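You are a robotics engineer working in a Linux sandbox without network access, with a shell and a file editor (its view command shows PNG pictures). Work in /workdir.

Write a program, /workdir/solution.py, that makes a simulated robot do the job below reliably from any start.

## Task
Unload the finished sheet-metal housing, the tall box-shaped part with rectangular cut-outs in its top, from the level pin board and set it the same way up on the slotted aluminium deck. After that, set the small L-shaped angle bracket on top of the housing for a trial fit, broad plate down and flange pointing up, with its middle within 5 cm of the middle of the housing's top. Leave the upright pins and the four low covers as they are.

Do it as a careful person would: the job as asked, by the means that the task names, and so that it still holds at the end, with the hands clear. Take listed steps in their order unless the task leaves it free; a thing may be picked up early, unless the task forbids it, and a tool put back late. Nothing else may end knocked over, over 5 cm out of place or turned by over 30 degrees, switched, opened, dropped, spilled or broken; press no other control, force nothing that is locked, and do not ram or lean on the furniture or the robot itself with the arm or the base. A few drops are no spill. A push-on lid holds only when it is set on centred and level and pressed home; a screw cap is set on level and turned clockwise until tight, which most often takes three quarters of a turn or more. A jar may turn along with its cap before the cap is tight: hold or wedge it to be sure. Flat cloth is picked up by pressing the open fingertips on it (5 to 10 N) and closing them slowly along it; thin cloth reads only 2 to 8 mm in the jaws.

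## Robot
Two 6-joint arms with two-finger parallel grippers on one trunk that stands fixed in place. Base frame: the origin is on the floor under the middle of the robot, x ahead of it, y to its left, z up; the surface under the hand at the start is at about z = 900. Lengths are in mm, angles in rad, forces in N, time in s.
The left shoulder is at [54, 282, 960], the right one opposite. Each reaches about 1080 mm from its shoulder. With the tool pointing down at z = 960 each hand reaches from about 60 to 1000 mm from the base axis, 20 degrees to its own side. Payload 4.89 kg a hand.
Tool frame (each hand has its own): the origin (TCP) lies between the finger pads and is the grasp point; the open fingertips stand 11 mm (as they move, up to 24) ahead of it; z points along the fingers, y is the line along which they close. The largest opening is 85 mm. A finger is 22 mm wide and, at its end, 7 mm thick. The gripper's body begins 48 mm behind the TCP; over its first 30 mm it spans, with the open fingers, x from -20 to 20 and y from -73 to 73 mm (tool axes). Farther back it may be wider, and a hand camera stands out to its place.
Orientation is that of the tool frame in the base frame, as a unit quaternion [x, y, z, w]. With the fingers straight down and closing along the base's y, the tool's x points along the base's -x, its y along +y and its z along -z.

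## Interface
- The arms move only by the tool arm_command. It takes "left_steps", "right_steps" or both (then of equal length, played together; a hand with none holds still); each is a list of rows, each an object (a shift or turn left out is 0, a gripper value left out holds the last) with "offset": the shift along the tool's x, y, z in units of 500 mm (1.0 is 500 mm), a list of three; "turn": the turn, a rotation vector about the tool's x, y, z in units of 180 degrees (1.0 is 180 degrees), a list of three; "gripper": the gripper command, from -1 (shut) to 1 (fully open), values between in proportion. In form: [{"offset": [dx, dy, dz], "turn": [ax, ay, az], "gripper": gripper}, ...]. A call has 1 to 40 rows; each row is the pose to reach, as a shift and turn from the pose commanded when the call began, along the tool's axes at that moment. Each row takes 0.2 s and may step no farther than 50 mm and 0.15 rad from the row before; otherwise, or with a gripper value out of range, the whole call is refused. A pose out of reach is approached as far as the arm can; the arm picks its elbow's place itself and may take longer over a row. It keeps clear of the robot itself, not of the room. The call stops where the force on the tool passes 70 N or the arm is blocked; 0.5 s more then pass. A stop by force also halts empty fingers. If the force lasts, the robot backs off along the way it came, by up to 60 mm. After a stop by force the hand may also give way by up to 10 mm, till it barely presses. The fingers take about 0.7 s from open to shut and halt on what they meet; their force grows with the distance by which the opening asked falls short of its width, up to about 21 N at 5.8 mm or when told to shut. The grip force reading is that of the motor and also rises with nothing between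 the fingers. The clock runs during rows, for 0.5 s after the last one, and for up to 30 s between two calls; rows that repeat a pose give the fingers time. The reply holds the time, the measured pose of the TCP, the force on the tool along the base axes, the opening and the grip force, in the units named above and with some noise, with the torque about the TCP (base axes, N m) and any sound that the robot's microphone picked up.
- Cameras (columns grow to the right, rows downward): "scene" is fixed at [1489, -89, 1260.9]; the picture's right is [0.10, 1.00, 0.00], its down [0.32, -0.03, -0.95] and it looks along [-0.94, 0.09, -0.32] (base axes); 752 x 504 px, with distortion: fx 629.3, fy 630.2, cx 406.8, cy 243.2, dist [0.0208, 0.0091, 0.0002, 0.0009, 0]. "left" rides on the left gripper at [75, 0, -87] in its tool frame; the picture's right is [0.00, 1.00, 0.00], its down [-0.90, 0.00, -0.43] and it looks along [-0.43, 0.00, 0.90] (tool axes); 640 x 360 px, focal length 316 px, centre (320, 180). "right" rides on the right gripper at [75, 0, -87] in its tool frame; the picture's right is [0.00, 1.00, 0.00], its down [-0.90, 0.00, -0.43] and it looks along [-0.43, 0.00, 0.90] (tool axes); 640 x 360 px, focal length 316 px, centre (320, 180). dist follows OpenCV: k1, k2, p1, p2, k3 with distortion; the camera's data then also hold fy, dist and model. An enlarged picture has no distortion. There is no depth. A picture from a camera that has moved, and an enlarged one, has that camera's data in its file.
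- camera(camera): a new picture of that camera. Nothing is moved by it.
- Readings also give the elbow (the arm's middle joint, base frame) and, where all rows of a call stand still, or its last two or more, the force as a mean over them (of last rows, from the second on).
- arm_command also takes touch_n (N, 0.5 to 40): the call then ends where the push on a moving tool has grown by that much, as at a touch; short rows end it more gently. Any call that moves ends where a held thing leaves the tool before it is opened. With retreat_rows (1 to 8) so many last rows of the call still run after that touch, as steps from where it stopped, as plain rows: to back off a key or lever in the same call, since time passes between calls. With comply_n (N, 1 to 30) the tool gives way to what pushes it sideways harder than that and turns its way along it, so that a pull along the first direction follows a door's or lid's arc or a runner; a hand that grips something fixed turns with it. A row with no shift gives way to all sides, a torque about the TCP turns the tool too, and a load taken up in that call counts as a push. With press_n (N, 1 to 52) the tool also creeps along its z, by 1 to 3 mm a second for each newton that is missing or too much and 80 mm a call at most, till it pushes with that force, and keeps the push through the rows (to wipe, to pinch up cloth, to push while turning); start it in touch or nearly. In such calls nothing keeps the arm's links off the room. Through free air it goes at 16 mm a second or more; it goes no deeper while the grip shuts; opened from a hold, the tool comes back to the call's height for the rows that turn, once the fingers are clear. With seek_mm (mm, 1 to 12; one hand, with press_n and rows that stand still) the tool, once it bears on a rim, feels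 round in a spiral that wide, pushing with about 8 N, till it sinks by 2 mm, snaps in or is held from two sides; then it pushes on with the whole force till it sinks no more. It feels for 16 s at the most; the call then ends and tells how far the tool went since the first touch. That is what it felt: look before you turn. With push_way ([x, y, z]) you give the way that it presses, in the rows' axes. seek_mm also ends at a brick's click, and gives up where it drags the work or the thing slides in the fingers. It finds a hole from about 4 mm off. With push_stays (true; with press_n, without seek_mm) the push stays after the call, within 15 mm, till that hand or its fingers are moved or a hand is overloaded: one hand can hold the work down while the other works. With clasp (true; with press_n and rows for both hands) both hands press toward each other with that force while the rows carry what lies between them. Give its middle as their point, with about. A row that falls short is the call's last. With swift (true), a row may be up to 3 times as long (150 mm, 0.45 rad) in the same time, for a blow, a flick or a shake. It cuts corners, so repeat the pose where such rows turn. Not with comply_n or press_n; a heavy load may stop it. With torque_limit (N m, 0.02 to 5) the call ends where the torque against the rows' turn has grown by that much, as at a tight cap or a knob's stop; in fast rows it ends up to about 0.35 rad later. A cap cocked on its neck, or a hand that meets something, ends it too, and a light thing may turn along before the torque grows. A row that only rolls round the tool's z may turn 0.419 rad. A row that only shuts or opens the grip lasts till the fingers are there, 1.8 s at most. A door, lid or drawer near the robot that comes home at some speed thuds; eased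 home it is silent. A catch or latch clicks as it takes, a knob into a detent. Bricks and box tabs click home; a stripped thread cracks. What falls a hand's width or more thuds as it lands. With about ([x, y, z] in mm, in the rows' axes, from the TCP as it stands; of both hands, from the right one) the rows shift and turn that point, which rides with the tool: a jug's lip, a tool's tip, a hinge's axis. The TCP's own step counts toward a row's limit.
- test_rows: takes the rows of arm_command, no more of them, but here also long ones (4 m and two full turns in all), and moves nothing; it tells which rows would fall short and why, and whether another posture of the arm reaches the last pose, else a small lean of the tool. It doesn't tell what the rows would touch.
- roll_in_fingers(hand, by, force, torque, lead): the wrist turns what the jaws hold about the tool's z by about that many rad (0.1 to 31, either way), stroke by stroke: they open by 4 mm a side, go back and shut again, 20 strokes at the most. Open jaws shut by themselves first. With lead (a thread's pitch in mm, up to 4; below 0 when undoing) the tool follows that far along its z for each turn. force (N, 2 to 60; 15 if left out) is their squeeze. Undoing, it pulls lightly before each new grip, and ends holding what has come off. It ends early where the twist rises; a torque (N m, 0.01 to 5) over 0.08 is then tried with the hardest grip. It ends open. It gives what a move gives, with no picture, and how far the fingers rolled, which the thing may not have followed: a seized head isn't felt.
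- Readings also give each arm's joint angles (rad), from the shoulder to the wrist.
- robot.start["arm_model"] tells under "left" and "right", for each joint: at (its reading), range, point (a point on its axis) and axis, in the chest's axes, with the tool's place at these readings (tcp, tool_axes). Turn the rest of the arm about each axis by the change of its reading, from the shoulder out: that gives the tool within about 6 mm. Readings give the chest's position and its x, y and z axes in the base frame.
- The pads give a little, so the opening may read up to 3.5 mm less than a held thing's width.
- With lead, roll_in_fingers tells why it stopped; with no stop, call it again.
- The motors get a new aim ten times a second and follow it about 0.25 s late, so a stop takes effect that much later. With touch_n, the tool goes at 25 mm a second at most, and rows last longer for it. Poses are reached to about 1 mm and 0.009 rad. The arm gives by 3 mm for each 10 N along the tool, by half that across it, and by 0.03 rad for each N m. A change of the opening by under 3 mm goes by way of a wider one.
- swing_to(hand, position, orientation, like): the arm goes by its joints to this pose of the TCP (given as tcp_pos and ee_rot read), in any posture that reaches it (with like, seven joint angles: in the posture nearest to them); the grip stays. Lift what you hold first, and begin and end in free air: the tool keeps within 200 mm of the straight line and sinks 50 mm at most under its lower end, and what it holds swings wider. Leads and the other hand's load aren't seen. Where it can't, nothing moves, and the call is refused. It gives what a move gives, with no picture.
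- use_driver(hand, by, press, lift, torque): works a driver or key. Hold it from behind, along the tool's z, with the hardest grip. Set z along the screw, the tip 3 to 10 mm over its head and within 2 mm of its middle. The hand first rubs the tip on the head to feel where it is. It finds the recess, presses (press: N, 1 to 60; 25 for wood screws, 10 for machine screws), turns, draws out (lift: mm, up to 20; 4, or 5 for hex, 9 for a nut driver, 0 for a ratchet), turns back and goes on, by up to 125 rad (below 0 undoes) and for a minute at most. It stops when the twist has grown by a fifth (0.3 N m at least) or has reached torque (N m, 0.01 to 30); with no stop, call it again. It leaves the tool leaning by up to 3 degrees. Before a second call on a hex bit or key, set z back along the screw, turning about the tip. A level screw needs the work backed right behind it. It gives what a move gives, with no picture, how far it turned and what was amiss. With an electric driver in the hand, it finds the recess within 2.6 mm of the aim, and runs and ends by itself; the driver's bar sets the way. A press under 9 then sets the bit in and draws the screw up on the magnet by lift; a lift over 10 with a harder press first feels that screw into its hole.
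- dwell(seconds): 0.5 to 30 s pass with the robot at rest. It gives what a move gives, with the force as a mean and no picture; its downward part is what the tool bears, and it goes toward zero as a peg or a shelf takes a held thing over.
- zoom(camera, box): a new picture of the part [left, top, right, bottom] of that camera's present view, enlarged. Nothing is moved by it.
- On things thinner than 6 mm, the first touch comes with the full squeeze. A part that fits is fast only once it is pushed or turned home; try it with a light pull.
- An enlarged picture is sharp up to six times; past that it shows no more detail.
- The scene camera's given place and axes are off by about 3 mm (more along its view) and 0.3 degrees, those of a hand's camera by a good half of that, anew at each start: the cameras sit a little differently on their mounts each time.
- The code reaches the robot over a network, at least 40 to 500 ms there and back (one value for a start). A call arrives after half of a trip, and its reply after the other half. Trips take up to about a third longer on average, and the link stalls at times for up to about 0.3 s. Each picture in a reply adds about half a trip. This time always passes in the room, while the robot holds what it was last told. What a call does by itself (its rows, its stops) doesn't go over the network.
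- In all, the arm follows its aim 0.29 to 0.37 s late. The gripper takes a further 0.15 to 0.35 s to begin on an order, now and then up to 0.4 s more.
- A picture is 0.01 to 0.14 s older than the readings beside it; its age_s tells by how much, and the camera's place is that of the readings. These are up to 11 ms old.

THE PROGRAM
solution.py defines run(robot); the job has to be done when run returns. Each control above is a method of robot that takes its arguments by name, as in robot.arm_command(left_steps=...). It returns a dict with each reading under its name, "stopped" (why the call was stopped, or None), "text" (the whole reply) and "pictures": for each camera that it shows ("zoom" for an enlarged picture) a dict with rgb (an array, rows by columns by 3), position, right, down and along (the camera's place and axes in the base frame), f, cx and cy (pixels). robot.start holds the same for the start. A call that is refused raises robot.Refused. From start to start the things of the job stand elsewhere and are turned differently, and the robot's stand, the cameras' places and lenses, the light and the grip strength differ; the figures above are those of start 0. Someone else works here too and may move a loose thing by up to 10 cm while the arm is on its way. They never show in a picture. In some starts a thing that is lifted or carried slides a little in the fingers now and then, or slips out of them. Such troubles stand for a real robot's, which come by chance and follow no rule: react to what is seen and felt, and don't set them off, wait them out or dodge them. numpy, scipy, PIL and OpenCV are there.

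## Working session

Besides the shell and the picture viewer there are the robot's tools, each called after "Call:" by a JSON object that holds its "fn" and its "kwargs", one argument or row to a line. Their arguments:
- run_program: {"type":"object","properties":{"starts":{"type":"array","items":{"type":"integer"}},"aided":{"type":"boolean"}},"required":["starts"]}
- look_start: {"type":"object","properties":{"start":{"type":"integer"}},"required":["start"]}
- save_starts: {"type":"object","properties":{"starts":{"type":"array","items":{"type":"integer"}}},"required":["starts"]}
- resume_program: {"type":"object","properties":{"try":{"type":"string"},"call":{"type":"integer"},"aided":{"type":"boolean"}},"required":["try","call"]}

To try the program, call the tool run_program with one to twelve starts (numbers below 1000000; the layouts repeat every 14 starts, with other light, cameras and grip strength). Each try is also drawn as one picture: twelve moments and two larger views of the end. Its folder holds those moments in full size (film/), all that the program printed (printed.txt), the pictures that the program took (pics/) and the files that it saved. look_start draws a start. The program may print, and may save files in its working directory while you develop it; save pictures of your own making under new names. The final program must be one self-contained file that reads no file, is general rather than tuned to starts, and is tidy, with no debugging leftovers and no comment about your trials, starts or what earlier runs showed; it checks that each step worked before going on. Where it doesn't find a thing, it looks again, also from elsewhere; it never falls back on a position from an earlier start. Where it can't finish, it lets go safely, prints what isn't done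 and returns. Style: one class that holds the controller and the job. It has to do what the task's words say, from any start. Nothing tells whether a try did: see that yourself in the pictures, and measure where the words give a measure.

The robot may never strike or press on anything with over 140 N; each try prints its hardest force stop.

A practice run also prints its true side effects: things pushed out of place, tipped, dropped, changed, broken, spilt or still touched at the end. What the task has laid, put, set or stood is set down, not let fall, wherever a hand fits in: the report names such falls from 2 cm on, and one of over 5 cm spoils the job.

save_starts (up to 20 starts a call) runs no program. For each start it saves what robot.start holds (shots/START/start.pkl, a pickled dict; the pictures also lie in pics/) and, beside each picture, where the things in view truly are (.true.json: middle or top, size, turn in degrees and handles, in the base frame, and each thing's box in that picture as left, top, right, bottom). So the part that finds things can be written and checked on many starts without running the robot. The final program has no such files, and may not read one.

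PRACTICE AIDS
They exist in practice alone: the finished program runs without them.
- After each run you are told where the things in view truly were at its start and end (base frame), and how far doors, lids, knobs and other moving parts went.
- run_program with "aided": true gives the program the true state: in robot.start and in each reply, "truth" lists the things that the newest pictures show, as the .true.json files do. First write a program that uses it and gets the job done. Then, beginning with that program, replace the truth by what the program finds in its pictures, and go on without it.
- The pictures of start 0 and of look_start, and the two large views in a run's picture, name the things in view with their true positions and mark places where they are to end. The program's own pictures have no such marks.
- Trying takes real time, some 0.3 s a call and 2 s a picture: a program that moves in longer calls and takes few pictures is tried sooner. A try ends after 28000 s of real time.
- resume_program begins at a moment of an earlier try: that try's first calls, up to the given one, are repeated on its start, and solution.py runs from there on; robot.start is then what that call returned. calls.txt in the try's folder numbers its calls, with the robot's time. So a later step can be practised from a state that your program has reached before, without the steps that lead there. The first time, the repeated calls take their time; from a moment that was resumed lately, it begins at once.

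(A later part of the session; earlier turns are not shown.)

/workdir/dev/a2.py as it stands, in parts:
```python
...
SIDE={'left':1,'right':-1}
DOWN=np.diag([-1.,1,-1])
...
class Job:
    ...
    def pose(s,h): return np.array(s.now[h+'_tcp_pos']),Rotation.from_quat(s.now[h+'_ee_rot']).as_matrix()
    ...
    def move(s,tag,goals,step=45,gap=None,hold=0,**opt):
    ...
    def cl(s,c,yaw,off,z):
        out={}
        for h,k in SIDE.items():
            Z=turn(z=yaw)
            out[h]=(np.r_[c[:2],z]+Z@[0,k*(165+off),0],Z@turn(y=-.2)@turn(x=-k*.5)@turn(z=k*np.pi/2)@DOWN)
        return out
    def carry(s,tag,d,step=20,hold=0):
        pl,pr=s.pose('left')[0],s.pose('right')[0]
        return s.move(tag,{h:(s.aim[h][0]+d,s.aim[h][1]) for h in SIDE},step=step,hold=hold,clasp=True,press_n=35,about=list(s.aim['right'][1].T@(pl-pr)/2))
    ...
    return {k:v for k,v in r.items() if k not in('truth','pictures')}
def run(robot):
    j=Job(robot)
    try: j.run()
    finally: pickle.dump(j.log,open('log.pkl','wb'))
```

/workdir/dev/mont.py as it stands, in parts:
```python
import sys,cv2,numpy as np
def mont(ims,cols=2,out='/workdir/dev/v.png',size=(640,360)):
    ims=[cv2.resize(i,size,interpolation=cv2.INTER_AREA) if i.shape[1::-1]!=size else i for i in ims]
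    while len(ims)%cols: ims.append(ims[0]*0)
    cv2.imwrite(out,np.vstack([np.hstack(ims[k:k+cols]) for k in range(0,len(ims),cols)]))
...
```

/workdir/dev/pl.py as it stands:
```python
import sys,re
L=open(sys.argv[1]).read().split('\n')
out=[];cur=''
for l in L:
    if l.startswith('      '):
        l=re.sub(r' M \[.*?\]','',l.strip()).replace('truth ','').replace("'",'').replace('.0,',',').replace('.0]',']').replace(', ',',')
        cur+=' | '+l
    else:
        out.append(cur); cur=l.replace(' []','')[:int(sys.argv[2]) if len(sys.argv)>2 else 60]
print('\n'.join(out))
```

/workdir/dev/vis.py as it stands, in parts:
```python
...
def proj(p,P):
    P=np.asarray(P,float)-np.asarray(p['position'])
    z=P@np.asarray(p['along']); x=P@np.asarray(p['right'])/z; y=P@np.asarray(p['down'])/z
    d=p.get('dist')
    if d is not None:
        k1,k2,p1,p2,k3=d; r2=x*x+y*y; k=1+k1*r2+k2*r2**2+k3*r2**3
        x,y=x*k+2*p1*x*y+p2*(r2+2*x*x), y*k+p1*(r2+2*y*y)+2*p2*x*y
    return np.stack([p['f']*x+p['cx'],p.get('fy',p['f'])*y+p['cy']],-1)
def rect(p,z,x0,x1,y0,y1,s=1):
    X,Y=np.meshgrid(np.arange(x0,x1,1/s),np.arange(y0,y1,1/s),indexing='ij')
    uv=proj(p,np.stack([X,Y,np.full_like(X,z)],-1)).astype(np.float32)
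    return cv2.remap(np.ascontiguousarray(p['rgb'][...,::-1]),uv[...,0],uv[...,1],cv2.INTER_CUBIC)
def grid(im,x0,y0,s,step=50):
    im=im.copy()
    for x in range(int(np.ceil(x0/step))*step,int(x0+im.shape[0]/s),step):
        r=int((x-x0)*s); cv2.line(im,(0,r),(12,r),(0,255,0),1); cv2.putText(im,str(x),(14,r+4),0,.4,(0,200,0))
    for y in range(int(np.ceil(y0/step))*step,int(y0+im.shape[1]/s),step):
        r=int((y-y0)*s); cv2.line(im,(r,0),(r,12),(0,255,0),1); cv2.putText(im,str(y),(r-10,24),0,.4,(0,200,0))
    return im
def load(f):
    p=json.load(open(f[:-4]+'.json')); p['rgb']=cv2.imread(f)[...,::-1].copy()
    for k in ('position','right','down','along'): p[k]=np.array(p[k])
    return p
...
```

View /workdir/runs/005_start2/film.png

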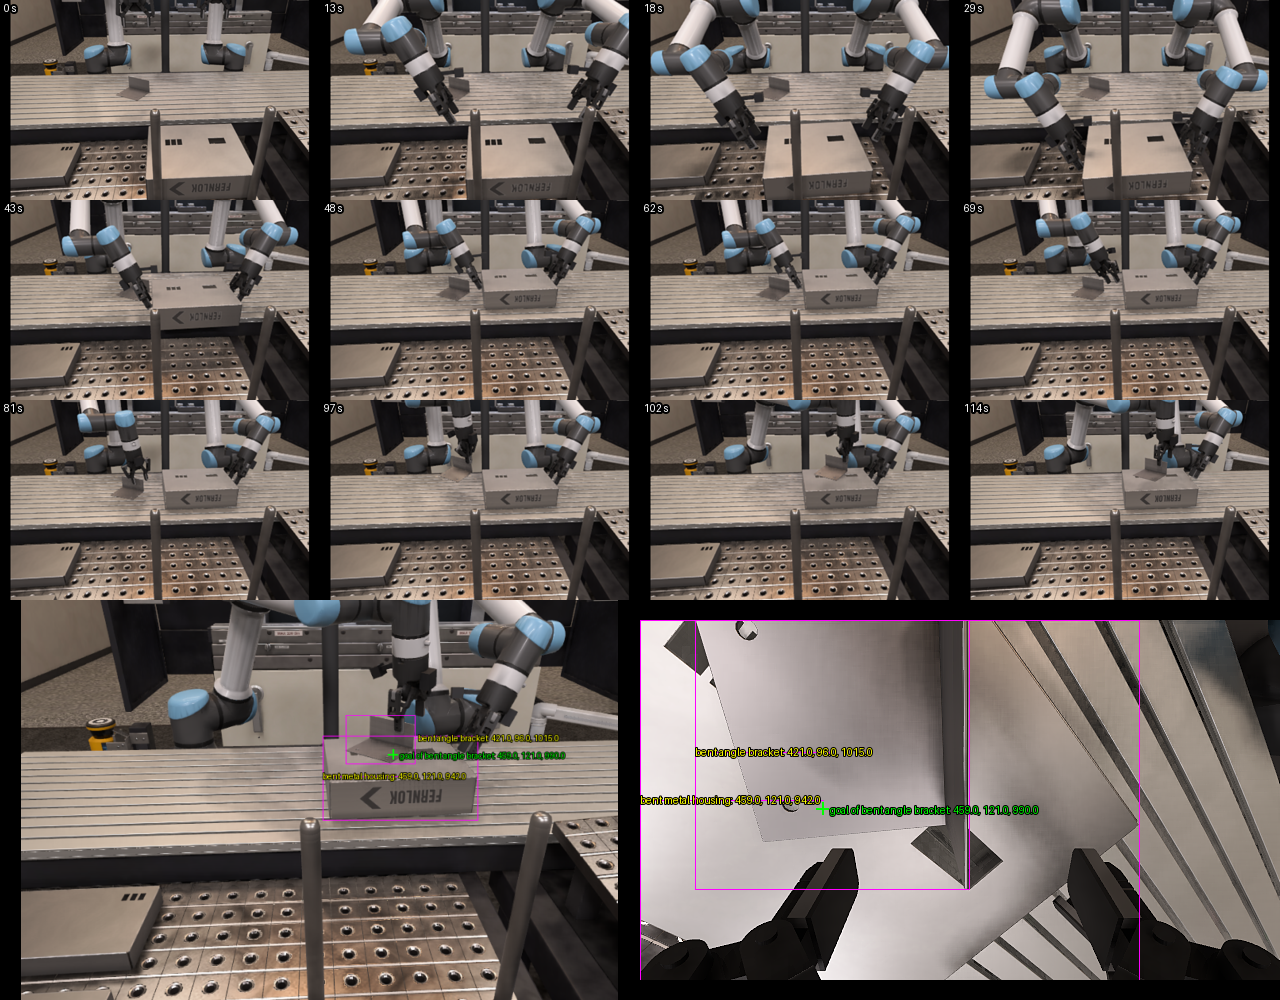

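```bash
cd /workdir; for s in 4 6; do echo == $s; grep -n -A2 -m3 -E "leant|blocked" runs/005_start$s/trace.txt | cut -c1-330; done; echo; python3 dev/pl.py runs/005_start6/trace.txt 100| sed -n 22,34p | sed 's/ gap [0-9. ]*//g; s/ F \[[^]]*\]//g' | cut -c1-260; python3 - <<'EOF'
import numpy as np,re,glob,ast
def q1(p,z,k):
    W=np.array(p)-242*np.array(z); u=W[0]-60; v=420-k*W[1]
    return np.arctan2(v,u)-np.arcsin(127/np.hypot(u,v))
zl=[.174,-.479,-.86]
print('s2',q1([455.9,283.5,964],zl,1), q1([475,241,964],zl,1))
print('s8',q1([490,475.7,958],zl,1),q1([400,560,1250],[0,0,-1],1))
print('s0',q1([462,199+195,958],zl,1),'s7',q1([465,216+195,958],zl,1),'s4',q1([410,73+195,958],zl,1),'s10',q1([410,63+195,958],zl,1))
# slides and nudges
for d in sorted(glob.glob('/workdir/runs/00[45]_start*')):
    f=d+'/trace.txt' if '005' in d else d+'/printed.txt'
    L=open(f).read().split('\n'); out=[]
    for i,l in enumerate(L):
        if l.startswith('      truth'):
            tag=L[i-3].split()[0]; T={t[0]:t for t in ast.literal_eval(l[11:].strip())}
            r=ast.literal_eval(re.search(r'\[.*?\]',L[i-1]).group())
            if tag in('lift','rise','shift','over','across','carry') and 'housing' in T: out.append('%s %.0f'%(tag[:2],r[2]-T['housing'][1][2]))
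            if tag in('blift','bnear','brise','bover') and 'bracket' in T: out.append('%s %.0f/%d'%(tag[:3],r[2]-T['bracket'][1][2],T['bracket'][3]))
    print(d[-8:],', '.join(out))
EOF
```

```text
== 4
93:up t 64.1 STOP stopped in row 6 (left hand): the arm was blocked (upper arm on something outside); the commanded pose is now the measured one [('the left upper arm leant on something, up to 101 N', ''), ('hardest press of base, trunk or arm so far', '100 N'), ('stops so far', 1), ('stopped in row 6 (left hand)', 'the arm was 
94-      left [407.1, 264.8, 1103.9] F [-0.7, -0.7, 0.7] M [-0.01, -0.04, 0.0] gap 85.3 0.1
95-      right [408.7, -121.2, 1097.8] F [-0.7, 0.3, 0.9] M [-0.05, 0.01, 0.01] gap 85.0 0.1
--
97:away t 67.8 STOP stopped in row 2 (left hand): the arm was blocked (upper arm on something outside); the commanded pose is now the measured one [('the left upper arm leant on something, up to 179 N', ''), ('hardest press of base, trunk or arm so far', '173 N'), ('stops so far', 2), ('stopped in row 2 (left hand)', 'the arm wa
98-      left [406.1, 263.5, 1110.2] F [-0.6, -0.4, -0.6] M [0.01, 0.0, 0.02] gap 85.3 0.1
99-      right [409.4, -121.0, 1098.0] F [0.1, -0.1, 0.0] M [-0.01, -0.01, -0.03] gap 85.0 0.1
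--
101:bhover t 74.4  [('the left upper arm leant on something, up to 63 N', ''), ('hardest press of base, trunk or arm so far', '173 N'), ('stops so far', 2)]
102-      left [405.4, 263.6, 1110.3] F [-0.7, -0.1, 0.2] M [0.05, -0.02, -0.03] gap 85.3 0.1
103-      right [575.4, -335.1, 1059.9] F [0.3, 1.1, 0.8] M [-0.01, 0.01, 0.03] gap 85.0 0.1
== 6
97:away t 60.1 STOP stopped in row 5 (left hand): the arm was blocked (upper arm on something outside); the commanded pose is now the measured one [('the left upper arm leant on something, up to 52 N', ''), ('hardest press of base, trunk or arm so far', '31 N'), ('stops so far', 1), ('stopped in row 5 (left hand)', 'the arm was 
98-      left [407.5, 284.4, 1141.5] F [1.3, 0.8, -0.1] M [-0.05, 0.0, -0.06] gap 85.0 0.1
99-      right [424.7, -231.2, 1131.0] F [2.0, 0.7, -0.3] M [0.03, 0.11, 0.07] gap 85.1 0.1
--
101:bhover t 66.9 STOP stopped in row 20 (right hand): the arm was blocked; the commanded pose is now the measured one [('the right upper arm leant on something, up to 133 N', ''), ('hardest press of base, trunk or arm so far', '130 N'), ('stops so far', 2), ('stopped in row 20 (right hand)', 'the arm was blocked; the commanded 
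102-      left [405.7, 284.5, 1141.8] F [-0.1, 0.0, 0.1] M [0.02, -0.02, -0.02] gap 85.0 0.0
103-      right [395.0, -389.0, 1062.9] F [-1.0, -0.2, 0.1] M [-0.01, 0.02, -0.02] gap 85.1 0.0
--
105:babove t 68.2 STOP stopped in row 2 (right hand): the arm was blocked; the commanded pose is now the measured one [('the right upper arm leant on something, up to 79 N', ''), ('hardest press of base, trunk or arm so far', '130 N'), ('stops so far', 3), ('stopped in row 2 (right hand)', 'the arm was blocked; the commanded pos
106-      left [405.7, 284.7, 1141.8] F [0.1, -0.3, 0.7] M [-0.04, -0.01, 0.03] gap 85.0 0.0
107-      right [395.4, -389.0, 1057.1] F [0.3, -1.4, 0.2] M [-0.01, 0.0, -0.01] gap 50.4 0.0

lower t 52.5  | left [411.2,177.7,945.8]| right [410.6,-151.1,945.9]| [(housing,[410,13,943],90,0),(bracket,[445,-406,930],-11,0)]
lower t 54.3  | left [411.1,177.2,944.9]| right [410.9,-151.4,945.5]| [(housing,[411,13,942],90,0),(bracket,[445,-406,930],-11,0)]
open t 56.1  | left [410.1,192.8,943.6]| right [410.2,-167.5,943.2]| [(housing,[411,13,942],90,0),(bracket,[445,-406,930],-11,0)]
up t 58.0  | left [410.4,208.2,1109.5]| right [409,-181.6,1111.1]| [(housing,[411,13,942],90,0),(bracket,[445,-406,930],-11,0)]
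away t 60.1 STOP stopped in row 5 (left hand): the arm was blocked (upper arm on something outside); | left [407.5,284.4,1141.5]| right [424.7,-231.2,1131]| [(housing,[411,13,942],90,0),(bracket,[445,-406,930],-11,0)]
bhover t 66.9 STOP stopped in row 20 (right hand): the arm was blocked; the commanded pose is now th | left [405.7,284.5,1141.8]| right [395,-389,1062.9]| [(housing,[411,13,942],90,0),(bracket,[445,-406,930],-11,0)]
babove t 68.2 STOP stopped in row 2 (right hand): the arm was blocked; the commanded pose is now the | left [405.7,284.7,1141.8]| right [395.4,-389,1057.1]| [(housing,[411,13,942],90,0),(bracket,[445,-406,930],-11,0)]
babove t 70.5 STOP stopped in row 2 (right hand): the arm was blocked (upper arm on something outsid | left [405.7,284.7,1141.8]| right [395.3,-388.9,1056.1]| [(housing,[411,13,942],90,0),(bracket,[445,-406,930],-11,0)]
bdown t 71.6 STOP stopped in row 2 (right hand): the arm was blocked (upper arm on something outside | left [405.7,284.6,1141.8]| right [395.1,-388.8,1054.7]| [(housing,[411,13,942],90,0),(bracket,[445,-406,930],-11,0)]
tare t 73.5  [('the right upper arm leant on something, up to 58 N', ''), ('hardest press of base, t | left [405.8,284.6,1141.8]| right [395,-388.6,1054.8]| [(housing,[411,13,942],90,0),(bracket,[445,-406,930],-11,0)]
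close t 75.4  [('the right upper arm leant on something, up to 63 N', ''), ('hardest press of base,  | left [405.8,284.6,1141.8]| right [395.1,-388.6,1054.7]| [(housing,[411,13,942],90,0),(bracket,[445,-406,930],-11,0)]
blift t 78.0  [('the right upper arm leant on something, up to 63 N', ''), ('hardest press of base,  | left [405.9,284.5,1141.8]| right [395.3,-388.5,1069.3]| [(housing,[411,13,942],90,0),(bracket,[445,-406,930],-11,0)]
bnear t 79.3 STOP stopped in row 2 (left hand): the arm was blocked (upper arm on something outside) | left [407.1,284.3,1141.5]| right [394.3,-382.6,1068.9]| [(housing,[411,13,942],90,0),(bracket,[445,-406,930],-11,0)]
s2 -0.30840292341802483 -0.17488195203523185
s8 -0.7206259702153728 -0.7432661308946082
s0 -0.5942620752697023 s7 -0.6288682376957566 s4 -0.3054434927175303 s10 -0.2716284366969459
_start11 li 4, ri 4, sh 3, ov 2, ac 19, ca 17, bli 4/0, bne 4/0, bri 4/0, bov 4/0
4_start3 li 2, ri 2, sh 1, ov 2, ac 1, ca 1, bli 6/0, bne 21/0, bri 106/0, bov 105/0
5_start0 li 4, ri 4, sh 3, ov 3, ov 3, ac 22, bli 5/0, bne 5/0, bri 5/0, bov 5/1
5_start1 li 3, ri 3, sh 3, ov 2, ov 3, ac 3, bli 7/0, bne 7/0, bri 7/0, bov 7/0
_start10 li 2, ri 1, sh 1, ov 2, ov 2, ac 2, bli 4/0, bne 4/0, bri 4/0, bov 4/0
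_start12 li 0, ri 0, sh 0, ov 1, ov -0, ac 1, bli 5/0, bne 6/0, bri 6/0, bov 6/0
_start13 li 64, ri 137, sh 138, ov 140, ov 141, ac 142, bli 4/0, bne 4/0, bri 4/0, bov 4/0
5_start2 li 2, ri 2, sh 1, ov 2, ov 2, ac 19, bli 43/9, bne 36/11, bri 44/11, bov 42/8
5_start4 li 3, ri 2, sh 2, ov 3, ov 3, ac 3, bli 6/0, bne 6/1, bri 6/1, bov 6/1
5_start5 li 2, ri 2, sh 2, ov 2, ov 1, ac 1, bli 6/0, bne 5/0, bri 7/0, bov 8/0
5_start6 li 3, ri 3, sh 3, ov 2, ov 2, ac 3, bli 139/0, bne 139/0, bri 224/0, bli 122/0, bne 122/0, bri 206/0, bli 133/0, bne 132/0, bri 217/0
5_start7 li 2, ri 1, sh 2, ov 2, ov 2, ac 21, bli 6/0, bne 6/0, bri 6/0, bov 6/0
5_start8 li 1, ri 4, sh 2, ov -55, ov -55, ac -58, bli 4/1, bne 20/0, bri 20/1, bov 19/2
5_start9 li 4, ri 4, sh 4, ov 4, ov 4, ac 4, bli 4/0, bne 10/0, bri 10/0, bov 10/0
```

```bash
cd /workdir; grep -c "leant" runs/005_start*/trace.txt; for s in 0 7; do grep -A3 -E "^(over|across)" runs/005_start$s/trace.txt | tail -8 | cut -c1-330; done; grep -m1 -A3 leant runs/005_start7/trace.txt | cut -c1-300; grep -m1 -A3 leant runs/005_start0/trace.txt | cut -c1-300;  python3 dev/pl.py runs/005_start9/trace.txt 100| grep -E "^b(lift|near|rise)" | cut -c1-260; for s in 0 7; do grep -n "across" -A0 runs/005_start$s/trace.txt; done; cat runs/005_start0/calls.txt | sed -n 24,32p
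```

```text
runs/005_start0/trace.txt:15
runs/005_start1/trace.txt:15
runs/005_start10/trace.txt:15
runs/005_start12/trace.txt:15
runs/005_start13/trace.txt:15
runs/005_start2/trace.txt:19
runs/005_start4/trace.txt:16
runs/005_start5/trace.txt:0
runs/005_start6/trace.txt:35
runs/005_start7/trace.txt:15
runs/005_start8/trace.txt:16
runs/005_start9/trace.txt:15
over t 35.9  []
      left [530.8, 257.8, 964.7] F [-0.1, 34.1, -3.6] M [0.2, -0.04, 0.03] gap 85.7 0.0
      right [531.2, -71.0, 963.8] F [-1.3, -35.1, -4.6] M [-0.24, 0.05, 0.07] gap 85.4 0.7
      truth [('housing', [531.0, 93.0, 961.0], 90.0, 0), ('bracket', [351.0, -201.0, 930.0], -128.0, 0)]
across t 39.0  []
      left [460.3, 363.5, 965.4] F [0.7, 30.8, -3.7] M [0.2, 0.0, 0.1] gap 85.7 0.2
      right [460.8, 34.9, 965.5] F [-0.2, -32.0, 0.0] M [-0.14, 0.03, 0.09] gap 85.4 0.8
      truth [('housing', [463.0, 199.0, 943.0], 90.0, 0), ('bracket', [351.0, -201.0, 930.0], -128.0, 0)]
over t 40.4  []
      left [531.6, 235.1, 964.5] F [-0.2, 33.7, -4.6] M [0.19, 0.01, -0.04] gap 85.3 0.3
      right [531.4, -93.7, 962.5] F [-0.1, -34.2, -4.7] M [-0.26, -0.03, 0.11] gap 85.6 1.4
      truth [('housing', [531.0, 71.0, 961.0], 90.0, 1), ('bracket', [359.0, -185.0, 930.0], -97.0, 0)]
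across t 44.1  []
      left [460.5, 380.1, 965.9] F [-0.6, 32.9, -3.8] M [0.26, -0.1, -0.11] gap 85.3 0.0
      right [461.5, 51.4, 964.1] F [-0.7, -34.9, 0.3] M [-0.09, -0.11, -0.15] gap 85.6 1.3
      truth [('housing', [465.0, 216.0, 943.0], 90.0, 0), ('bracket', [359.0, -185.0, 930.0], -97.0, 0)]
away t 55.3  [('the left upper arm leant on something, up to 29 N', '')]
      left [399.7, 558.8, 1251.4] F [0.1, 0.6, -0.1] M [-0.02, 0.02, 0.01] gap 85.0 0.1
      right [389.6, -185.3, 1200.9] F [-0.4, -0.7, -0.4] M [0.0, 0.0, 0.02] gap 85.2 0.0
      truth [('housing', [465.0, 216.0, 942.0], 90.0, 0), ('bracket', [359.0, -185.0, 930.0], -97.0, 0)]
away t 48.9  [('the left upper arm leant on something, up to 41 N', ''), ('hardest press of base, trunk or arm so far', '41 N')]
      left [398.9, 559.3, 1250.2] F [-0.4, 0.5, 0.4] M [0.0, 0.03, 0.0] gap 85.5 0.0
      right [381.9, -200.9, 1199.2] F [-0.2, -0.4, 0.3] M [0.01, 0.02, 0.04] gap 85.0 0.1
      truth [('housing', [462.0, 199.0, 942.0], 90.0, 0), ('bracket', [351.0, -201.0, 930.0], -128.0, 0)]
blift t 75.8  [('the left upper arm leant on something, up to 17 N', ''), ('hardest press of base, t | left [399.6,558.9,1245.4] F [-0.8,-0.2,-0.3] gap 85.6 0.1 | right [357.4,-411.6,950] F [-0.4,-0.7,-1.7] gap 1.9 28.2 | [(housing,[460,63,942],90,0),(bracket,
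bnear t 80.2  [('the left upper arm leant on something, up to 24 N', ''), ('hardest press of base, t | left [399.7,558.7,1245.5] F [0.6,0.5,0.6] gap 85.6 0.1 | right [462,-241.6,951.2] F [-0.1,0.9,-1.4] gap 1.9 28.4 | [(housing,[460,63,942],90,0),(bracket,[462
brise t 83.0  [('the left upper arm leant on something, up to 24 N', ''), ('hardest press of base, t | left [399.7,558.7,1245.5] F [0.7,-0.2,1] gap 85.6 0.0 | right [461.5,-241.2,1035.3] F [0.2,0.4,-1.3] gap 1.9 27.7 | [(housing,[460,63,942],90,0),(bracket,[46
57:across t 39.0  []
57:across t 44.1  []
24 26.5 s camera
25 26.7 s camera
26 29.2 s arm_command
27 32.4 s arm_command
28 35.9 s arm_command
29 39.0 s arm_command
30 39.1 s camera
31 39.2 s camera
32 41.0 s arm_command
```

```bash
cd /workdir; python3 - <<'EOF'
s=open('dev/a2.py').read()
s=s[:s.index('def run(robot):')]+'''
def run(robot):
    j=Job(robot)
    j.out=print
    g=j.cl(np.array([531,93,0.]),0,0,964)
    j.aim={h:(j.pose(h)[0],g[h][1]) for h in SIDE}
    d=np.array([-70,106,0.])
    for i in range(8): j.carry('across',d/8,step=5)
    j.carry('back',-d,step=5,hold=3)
    j.carry('slow',d,step=5,hold=3)
    j.carry('back',-d,step=8,hold=3)
    j.carry('mid',d,step=8,hold=3)
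    j.carry('back',-d,step=15,hold=3)
    j.carry('fast',d,step=15,hold=3)
'''
open('solution.py','w').write(s)
EOF
```

```text
(no output)
```

Call:
{"fn": "resume_program", "kwargs": {
  "try": "005_start0",
  "call": 28,
  "aided": true
}}

```text
start 0: the program ran to its end; ended at 76 s after 14 calls; force stops 0; side effects: housing is still touched; picture: runs/006_start0/film.png
truly, at the start (base frame, mm): bent metal housing middle [889.0, 13.0, 867.0], turned 90.0 degrees; slotted aluminium deck top [460.0, 130.0, 900.0], turned 90.0 degrees; bent angle bracket middle [351.0, -201.0, 930.0], turned -128.0 degrees
truly, at the end (base frame, mm): bent metal housing middle [463.0, 199.0, 943.0], turned 90.0 degrees; slotted aluminium deck top [460.0, 130.0, 900.0], turned 90.0 degrees; bent angle bracket middle [351.0, -201.0, 930.0], turned -128.0 degrees
truly, parts that move: clipped blank flange turns from -100 (shut) to 100 (open) degrees: -0 at the start, -0 to -0 on the way, -0 at the end
truth [('housing', [478.0, 172.0, 961.0], 90.0, 0), ('bracket', [351.0, -201.0, 930.0], -128.0, 0)]
across t 46.5  []
      left [469.4, 350.3, 965.8] F [1.3, 35.8, -5.0] M [0.17, 0.02, 0.06] gap 85.4 0.5
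      right [469.4, 21.6, 963.2] F [-0.8, -35.2, -5.4] M [-0.24, 0.0, 0.07] gap 85.6 0.2
      truth [('housing', [469.0, 186.0, 961.0], 90.0, 1), ('bracket', [351.0, -201.0, 930.0], -128.0, 0)]
across t 48.0  []
      left [460.6, 363.2, 965.6] F [1.0, 35.7, -3.9] M [0.17, 0.04, 0.13] gap 85.4 0.0
      right [460.4, 34.6, 962.9] F [-0.8, -35.0, -5.3] M [-0.24, -0.02, -0.01] gap 85.6 0.8
      truth [('housing', [460.0, 199.0, 961.0], 90.0, 1), ('bracket', [351.0, -201.0, 930.0], -128.0, 0)]
back t 54.5  []
      left [530.2, 257.3, 964.7] F [0.6, 34.3, -3.7] M [0.16, -0.01, 0.11] gap 85.4 0.3
      right [530.4, -71.1, 964.1] F [-0.3, -34.2, -4.0] M [-0.28, 0.04, 0.12] gap 85.6 0.4
      truth [('housing', [530.0, 93.0, 962.0], 90.0, 0), ('bracket', [351.0, -201.0, 930.0], -128.0, 0)]
slow t 61.0  []
      left [460.2, 363.3, 965.7] F [0.8, 34.8, -3.9] M [0.21, 0.01, 0.13] gap 85.4 0.5
      right [460.4, 34.5, 963.5] F [-1.2, -35.0, -3.5] M [-0.24, -0.03, 0.07] gap 85.6 0.3
      truth [('housing', [460.0, 199.0, 962.0], 90.0, 1), ('bracket', [351.0, -201.0, 930.0], -128.0, 0)]
back t 65.6  []
      left [530.4, 257.4, 964.2] F [1.3, 34.7, -5.1] M [0.19, 0.01, 0.01] gap 85.4 0.5
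      right [530.4, -71.3, 964.2] F [-1.2, -34.9, -4.9] M [-0.22, 0.01, 0.11] gap 85.6 0.7
      truth [('housing', [530.0, 93.0, 961.0], 90.0, 0), ('bracket', [351.0, -201.0, 930.0], -128.0, 0)]
mid t 70.1  []
      left [460.8, 363.5, 966.0] F [-0.3, 34.4, -4.0] M [0.2, -0.01, 0.1] gap 85.4 0.4
      right [460.6, 34.8, 962.9] F [-0.1, -33.6, -5.0] M [-0.25, 0.01, 0.0] gap 85.6 0.3
      truth [('housing', [461.0, 199.0, 961.0], 90.0, 1), ('bracket', [351.0, -201.0, 930.0], -128.0, 0)]
back t 73.2  []
      left [529.7, 257.9, 964.5] F [0.1, 30.6, -4.3] M [0.23, 0.06, -0.04] gap 85.4 0.0
      right [530.3, -71.1, 966.1] F [-1.9, -30.8, -1.0] M [-0.12, -0.02, 0.07] gap 85.6 0.4
      truth [('housing', [529.0, 93.0, 943.0], 90.0, 0), ('bracket', [351.0, -201.0, 930.0], -128.0, 0)]
fast t 76.3  []
      left [459.5, 363.5, 965.1] F [0.0, 31.1, -5.6] M [0.23, -0.03, -0.02] gap 85.4 0.4
      right [460.3, 34.6, 966.2] F [-1.5, -30.4, 1.1] M [-0.13, 0.07, 0.05] gap 85.6 0.3
      truth [('housing', [463.0, 199.0, 943.0], 90.0, 0), ('bracket', [351.0, -201.0, 930.0], -128.0, 0)]
```

```bash
cd /workdir; python3 - <<'EOF'
import sys; sys.path.insert(0,'dev')
from vis import *
ims=[]
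for s in (0,6,5):
    L=pickle.load(open(f'runs/005_start{s}/log.pkl','rb'))
    for e in L:
        if e['tag']=='deck' and e['hand']=='right':
            ims.append(grid(rect(e['pic'],900,100,900,-750,250,.64),100,-750,.64,100))
        if e['tag']=='survey' and e['hand']=='left':
            ims.append(grid(rect(e['pic'],900,400,1200,-400,600,.64),400,-400,.64,100))
cv2.imwrite('dev/v.png',np.vstack([np.hstack(ims[k:k+2]) for k in range(0,6,2)]))
s=open('dev/a2.py').read()
s=s[:s.index('def run(robot):')]+'''
def run(robot):
    j=Job(robot)
    j.out=lambda *a:None
    dx=j.T['slotted aluminium deck']['top'][0]
    def P(k,q,r,z): return ([60+r*np.cos(q)-127*np.sin(q),k*(420-r*np.sin(q)-127*np.cos(q)),z],DOWN)
    q0=-.2 if dx<430 else -.58
    for h,k in SIDE.items():
      for r,z in ((280,1000),(330,1250),(450,1000),(600,1000 if h=='right' else 1100)):
        if h=='right' and dx>430: continue
        j.move('go',{h:P(k,q0+.1,r,z)})
        j.move('go',{h:P(k,q0,r,z)})
        for i in range(14):
            j.move('p',{h:P(k,q0-.015*(i+1),r,z)},step=3)
            if 'leant' in j.now['text']: break
        print(h,r,z,j.now[h+'_joint angles'],[l for l in j.now['text'].split('\\n') if 'leant' in l])
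        j.move('go',{h:P(k,q0+.1,r,z)})
      j.move('go',{h:P(k,0,450,1200)})
'''
open('solution.py','w').write(s)
EOF
```

```text
(no output)
```

View /workdir/dev/v.png

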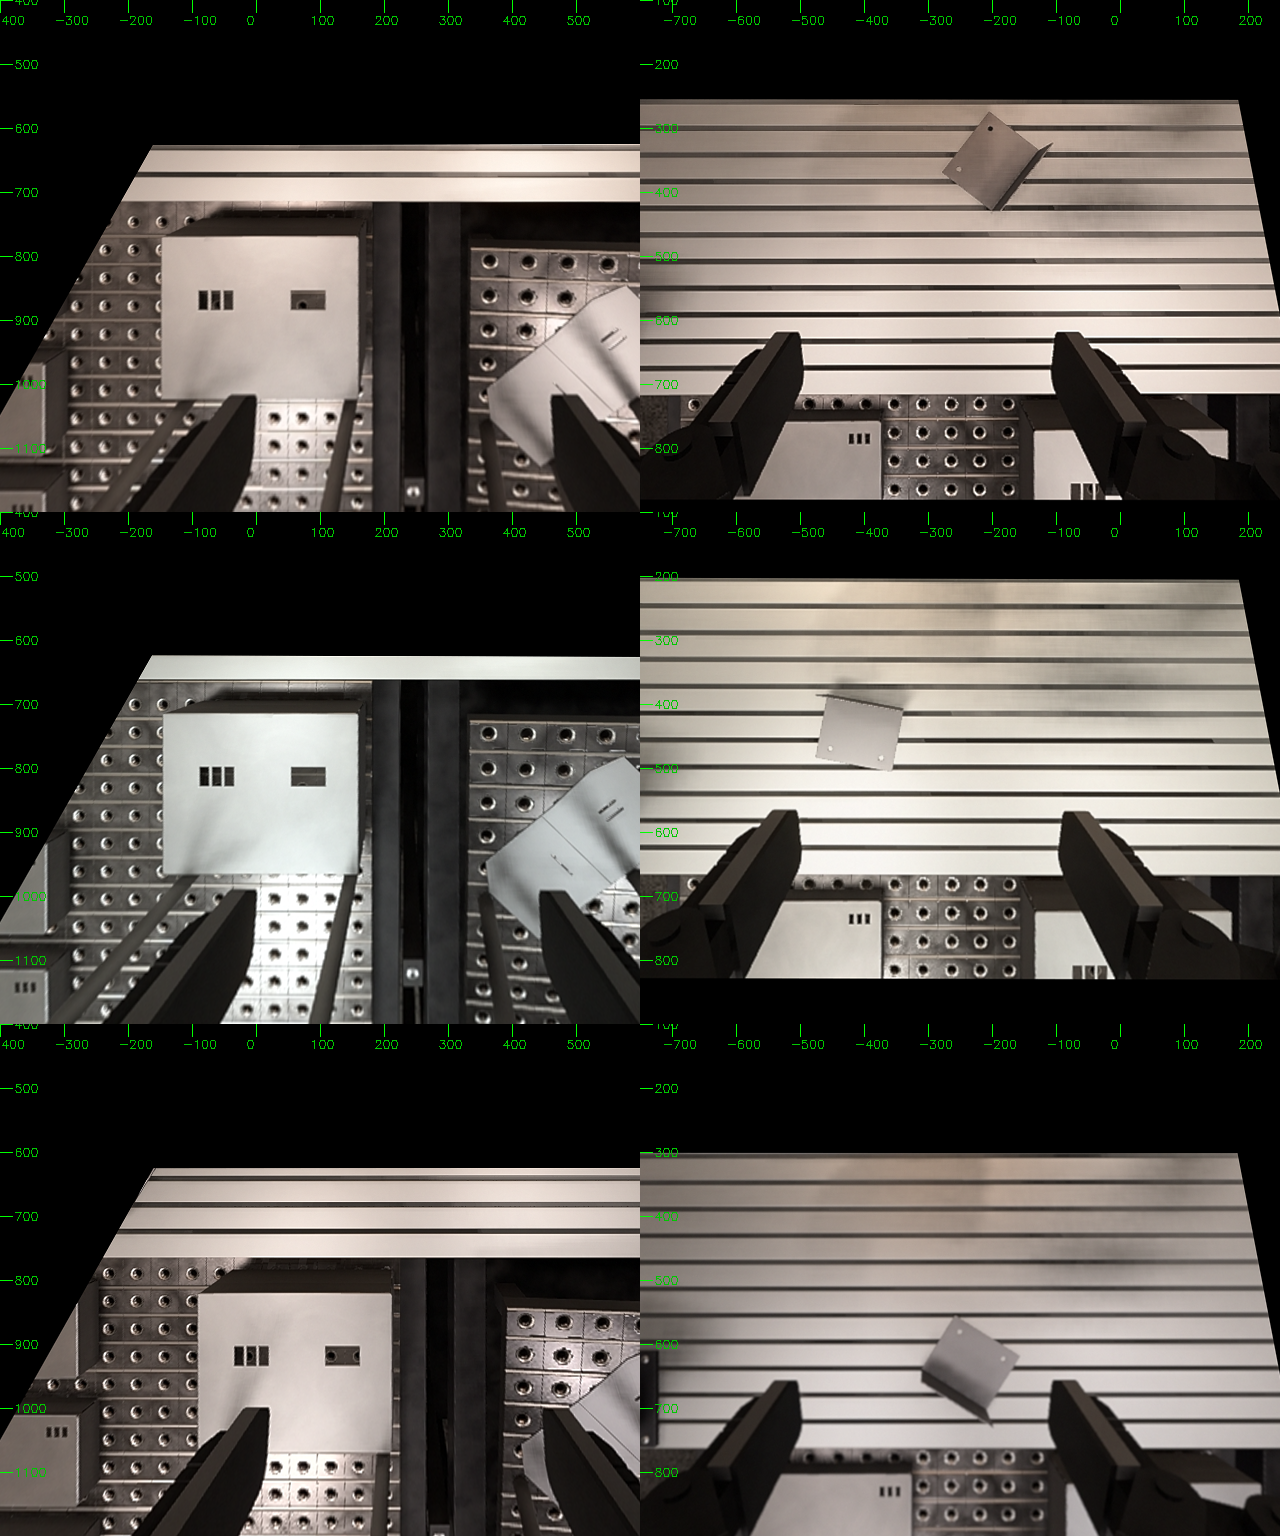

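Call:
{"fn": "run_program", "kwargs": {
  "starts": [2,0],
  "aided": true
}}

```text
start 2: the program ran to its end; ended at 149 s after 88 calls; force stops 0; side effects: none; picture: runs/007_start2/film.png
truly, at the start (base frame, mm): bent metal housing middle [839.0, 63.0, 867.0], turned 90.0 degrees; slotted aluminium deck top [410.0, 180.0, 900.0], turned 90.0 degrees; bent angle bracket middle [426.0, -169.0, 930.0], turned -31.0 degrees
truly, at the end (base frame, mm): bent metal housing middle [839.0, 63.0, 867.0], turned 90.0 degrees; slotted aluminium deck top [410.0, 180.0, 900.0], turned 90.0 degrees; bent angle bracket middle [426.0, -169.0, 930.0], turned -31.0 degrees
truly, parts that move: clipped blank flange turns from -100 (shut) to 100 (open) degrees: -0 at the start, -0 to -0 on the way, -0 at the end
left 280 1000 [-0.328, -0.501, 0.0, 2.307, 1.805, 1.569, -0.33] ['the left upper arm leant on something, up to 54 N']
left 330 1250 [-0.319, -0.34, 0.0, 1.574, 1.232, 1.569, -0.321] ['the left upper arm leant on something, up to 13 N']
left 450 1000 [-0.337, -0.042, 0.0, 1.986, 1.943, 1.569, -0.34] ['the left upper arm leant on something, up to 56 N']
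left 600 1100 [-0.349, 0.255, 0.0, 1.393, 1.648, 1.569, -0.351] ['the left upper arm leant on something, up to 25 N']
right 280 1000 [-0.318, -0.504, 0.0, 2.307, 1.803, 1.569, -0.318] ['the right upper arm leant on something, up to 14 N']
right 330 1250 [-0.323, -0.342, 0.0, 1.573, 1.23, 1.569, -0.325] ['the right upper arm leant on something, up to 30 N']
right 450 1000 [-0.333, -0.042, 0.0, 1.986, 1.944, 1.569, -0.335] ['the right upper arm leant on something, up to 28 N']
right 600 1000 [-0.36, 0.3, 0.0, 1.593, 1.894, 1.571, -0.363] ['the right upper arm leant on something, up to 56 N']

start 0: the program ran to its end; ended at 84 s after 61 calls; force stops 0; side effects: none; picture: runs/007_start0/film.png
truly, at the start (base frame, mm): bent metal housing middle [889.0, 13.0, 867.0], turned 90.0 degrees; slotted aluminium deck top [460.0, 130.0, 900.0], turned 90.0 degrees; bent angle bracket middle [351.0, -201.0, 930.0], turned -128.0 degrees
truly, at the end (base frame, mm): bent metal housing middle [889.0, 13.0, 867.0], turned 90.0 degrees; slotted aluminium deck top [460.0, 130.0, 900.0], turned 90.0 degrees; bent angle bracket middle [351.0, -201.0, 930.0], turned -128.0 degrees
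truly, parts that move: clipped blank flange turns from -100 (shut) to 100 (open) degrees: -0 at the start, -0 to -0 on the way, -0 at the end
left 280 1000 [-0.768, -0.501, 0.0, 2.306, 1.805, 1.571, -0.768] ['the left upper arm leant on something, up to 35 N']
left 330 1250 [-0.764, -0.339, 0.0, 1.569, 1.229, 1.571, -0.764] ['the left upper arm leant on something, up to 25 N']
left 450 1000 [-0.773, -0.038, 0.0, 1.983, 1.944, 1.571, -0.775] ['the left upper arm leant on something, up to 30 N']
left 600 1100 [-0.785, 0.257, 0.0, 1.389, 1.646, 1.571, -0.787] ['the left upper arm leant on something, up to 19 N']
```

```bash
cd /workdir; python3 - <<'EOF'
import sys; sys.path.insert(0,'dev')
from vis import *; from mont import mont
L=pickle.load(open('runs/005_start1/log.pkl','rb'))
print([(e['tag'],e['hand']) for e in L])
g=lambda t,h='right':[e for e in L if e['tag']==t and e['hand']==h][0]
mont([np.ascontiguousarray(g(*t)['pic']['rgb'][...,::-1]) for t in (('pressed','left'),('pressed',),('bracket',),('bhover',),('babove',),('held',),('held_over',),('final',))])
e=g('bhover'); t=e['truth']['bent angle bracket']; print(t)
EOF
```

```text
[('survey', 'left'), ('survey', 'right'), ('deck', 'left'), ('deck', 'right'), ('hover', 'left'), ('hover', 'right'), ('above', 'left'), ('above', 'right'), ('down', 'left'), ('down', 'right'), ('pressed', 'left'), ('pressed', 'right'), ('lifted', 'left'), ('lifted', 'right'), ('carried', 'left'), ('carried', 'right'), ('placed', 'left'), ('placed', 'right'), ('bracket', 'right'), ('bhover', 'right'), ('babove', 'right'), ('bdown', 'right'), ('held', 'right'), ('held', 'right'), ('held_over', 'right'), ('set', 'right'), ('final', 'left'), ('final', 'right')]
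{'name': 'bent angle bracket', 'centre': [444.0, -308.0, 930.0], 'size': [100.0, 120.0, 60.0], 'yaw': -177.0, 'tilt': 0, 'foot_top_z': [900.0, 960.0]}
```

View /workdir/dev/v.png

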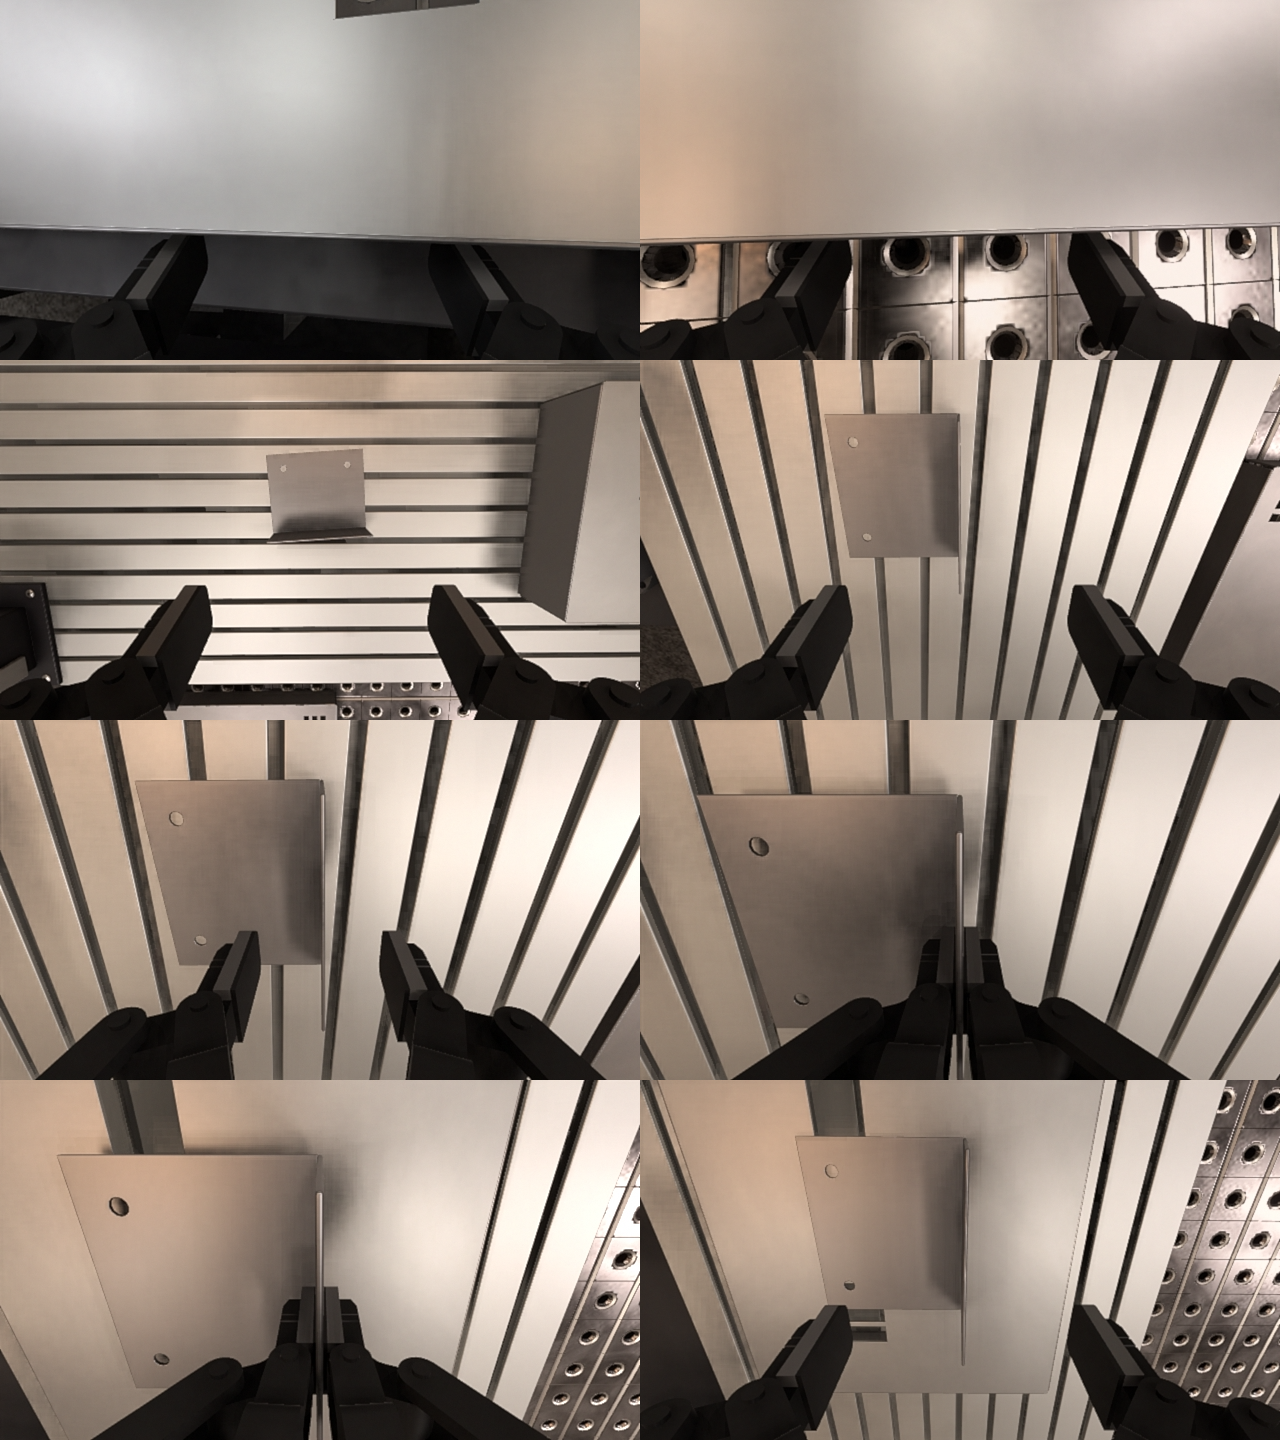

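```bash
cd /workdir; python3 - <<'EOF'
import sys; sys.path.insert(0,'dev')
from vis import *
def local(e,name,z,r,s):
    t=e['truth'][name]; c=np.array(t['centre']); a=np.radians(t['yaw'])
    A,B=np.meshgrid(np.arange(-r,r,1/s),np.arange(-r,r,1/s),indexing='ij')
    P=np.stack([c[0]+A*np.cos(a)-B*np.sin(a),c[1]+A*np.sin(a)+B*np.cos(a),np.full_like(A,z)],-1)
    uv=proj(e['pic'],P).astype(np.float32)
    return grid(cv2.remap(np.ascontiguousarray(e['pic']['rgb'][...,::-1]),uv[...,0],uv[...,1],cv2.INTER_CUBIC),-r,-r,s,10 if r<100 else 50)
ims=[]
for s in (1,9):
    L=pickle.load(open(f'runs/005_start{s}/log.pkl','rb'))
    ims.append(local([e for e in L if e['tag']=='bhover'][0],'bent angle bracket',902,80,4))
for h in ('left','right'):
    ims.append(local([e for e in L if e['tag']=='hover' and e['hand']==h][0],'bent metal housing',910,160,2))
cv2.imwrite('dev/v.png',np.vstack([np.hstack(ims[:2]),np.hstack(ims[2:])]))
EOF
```

```text
(no output)
```

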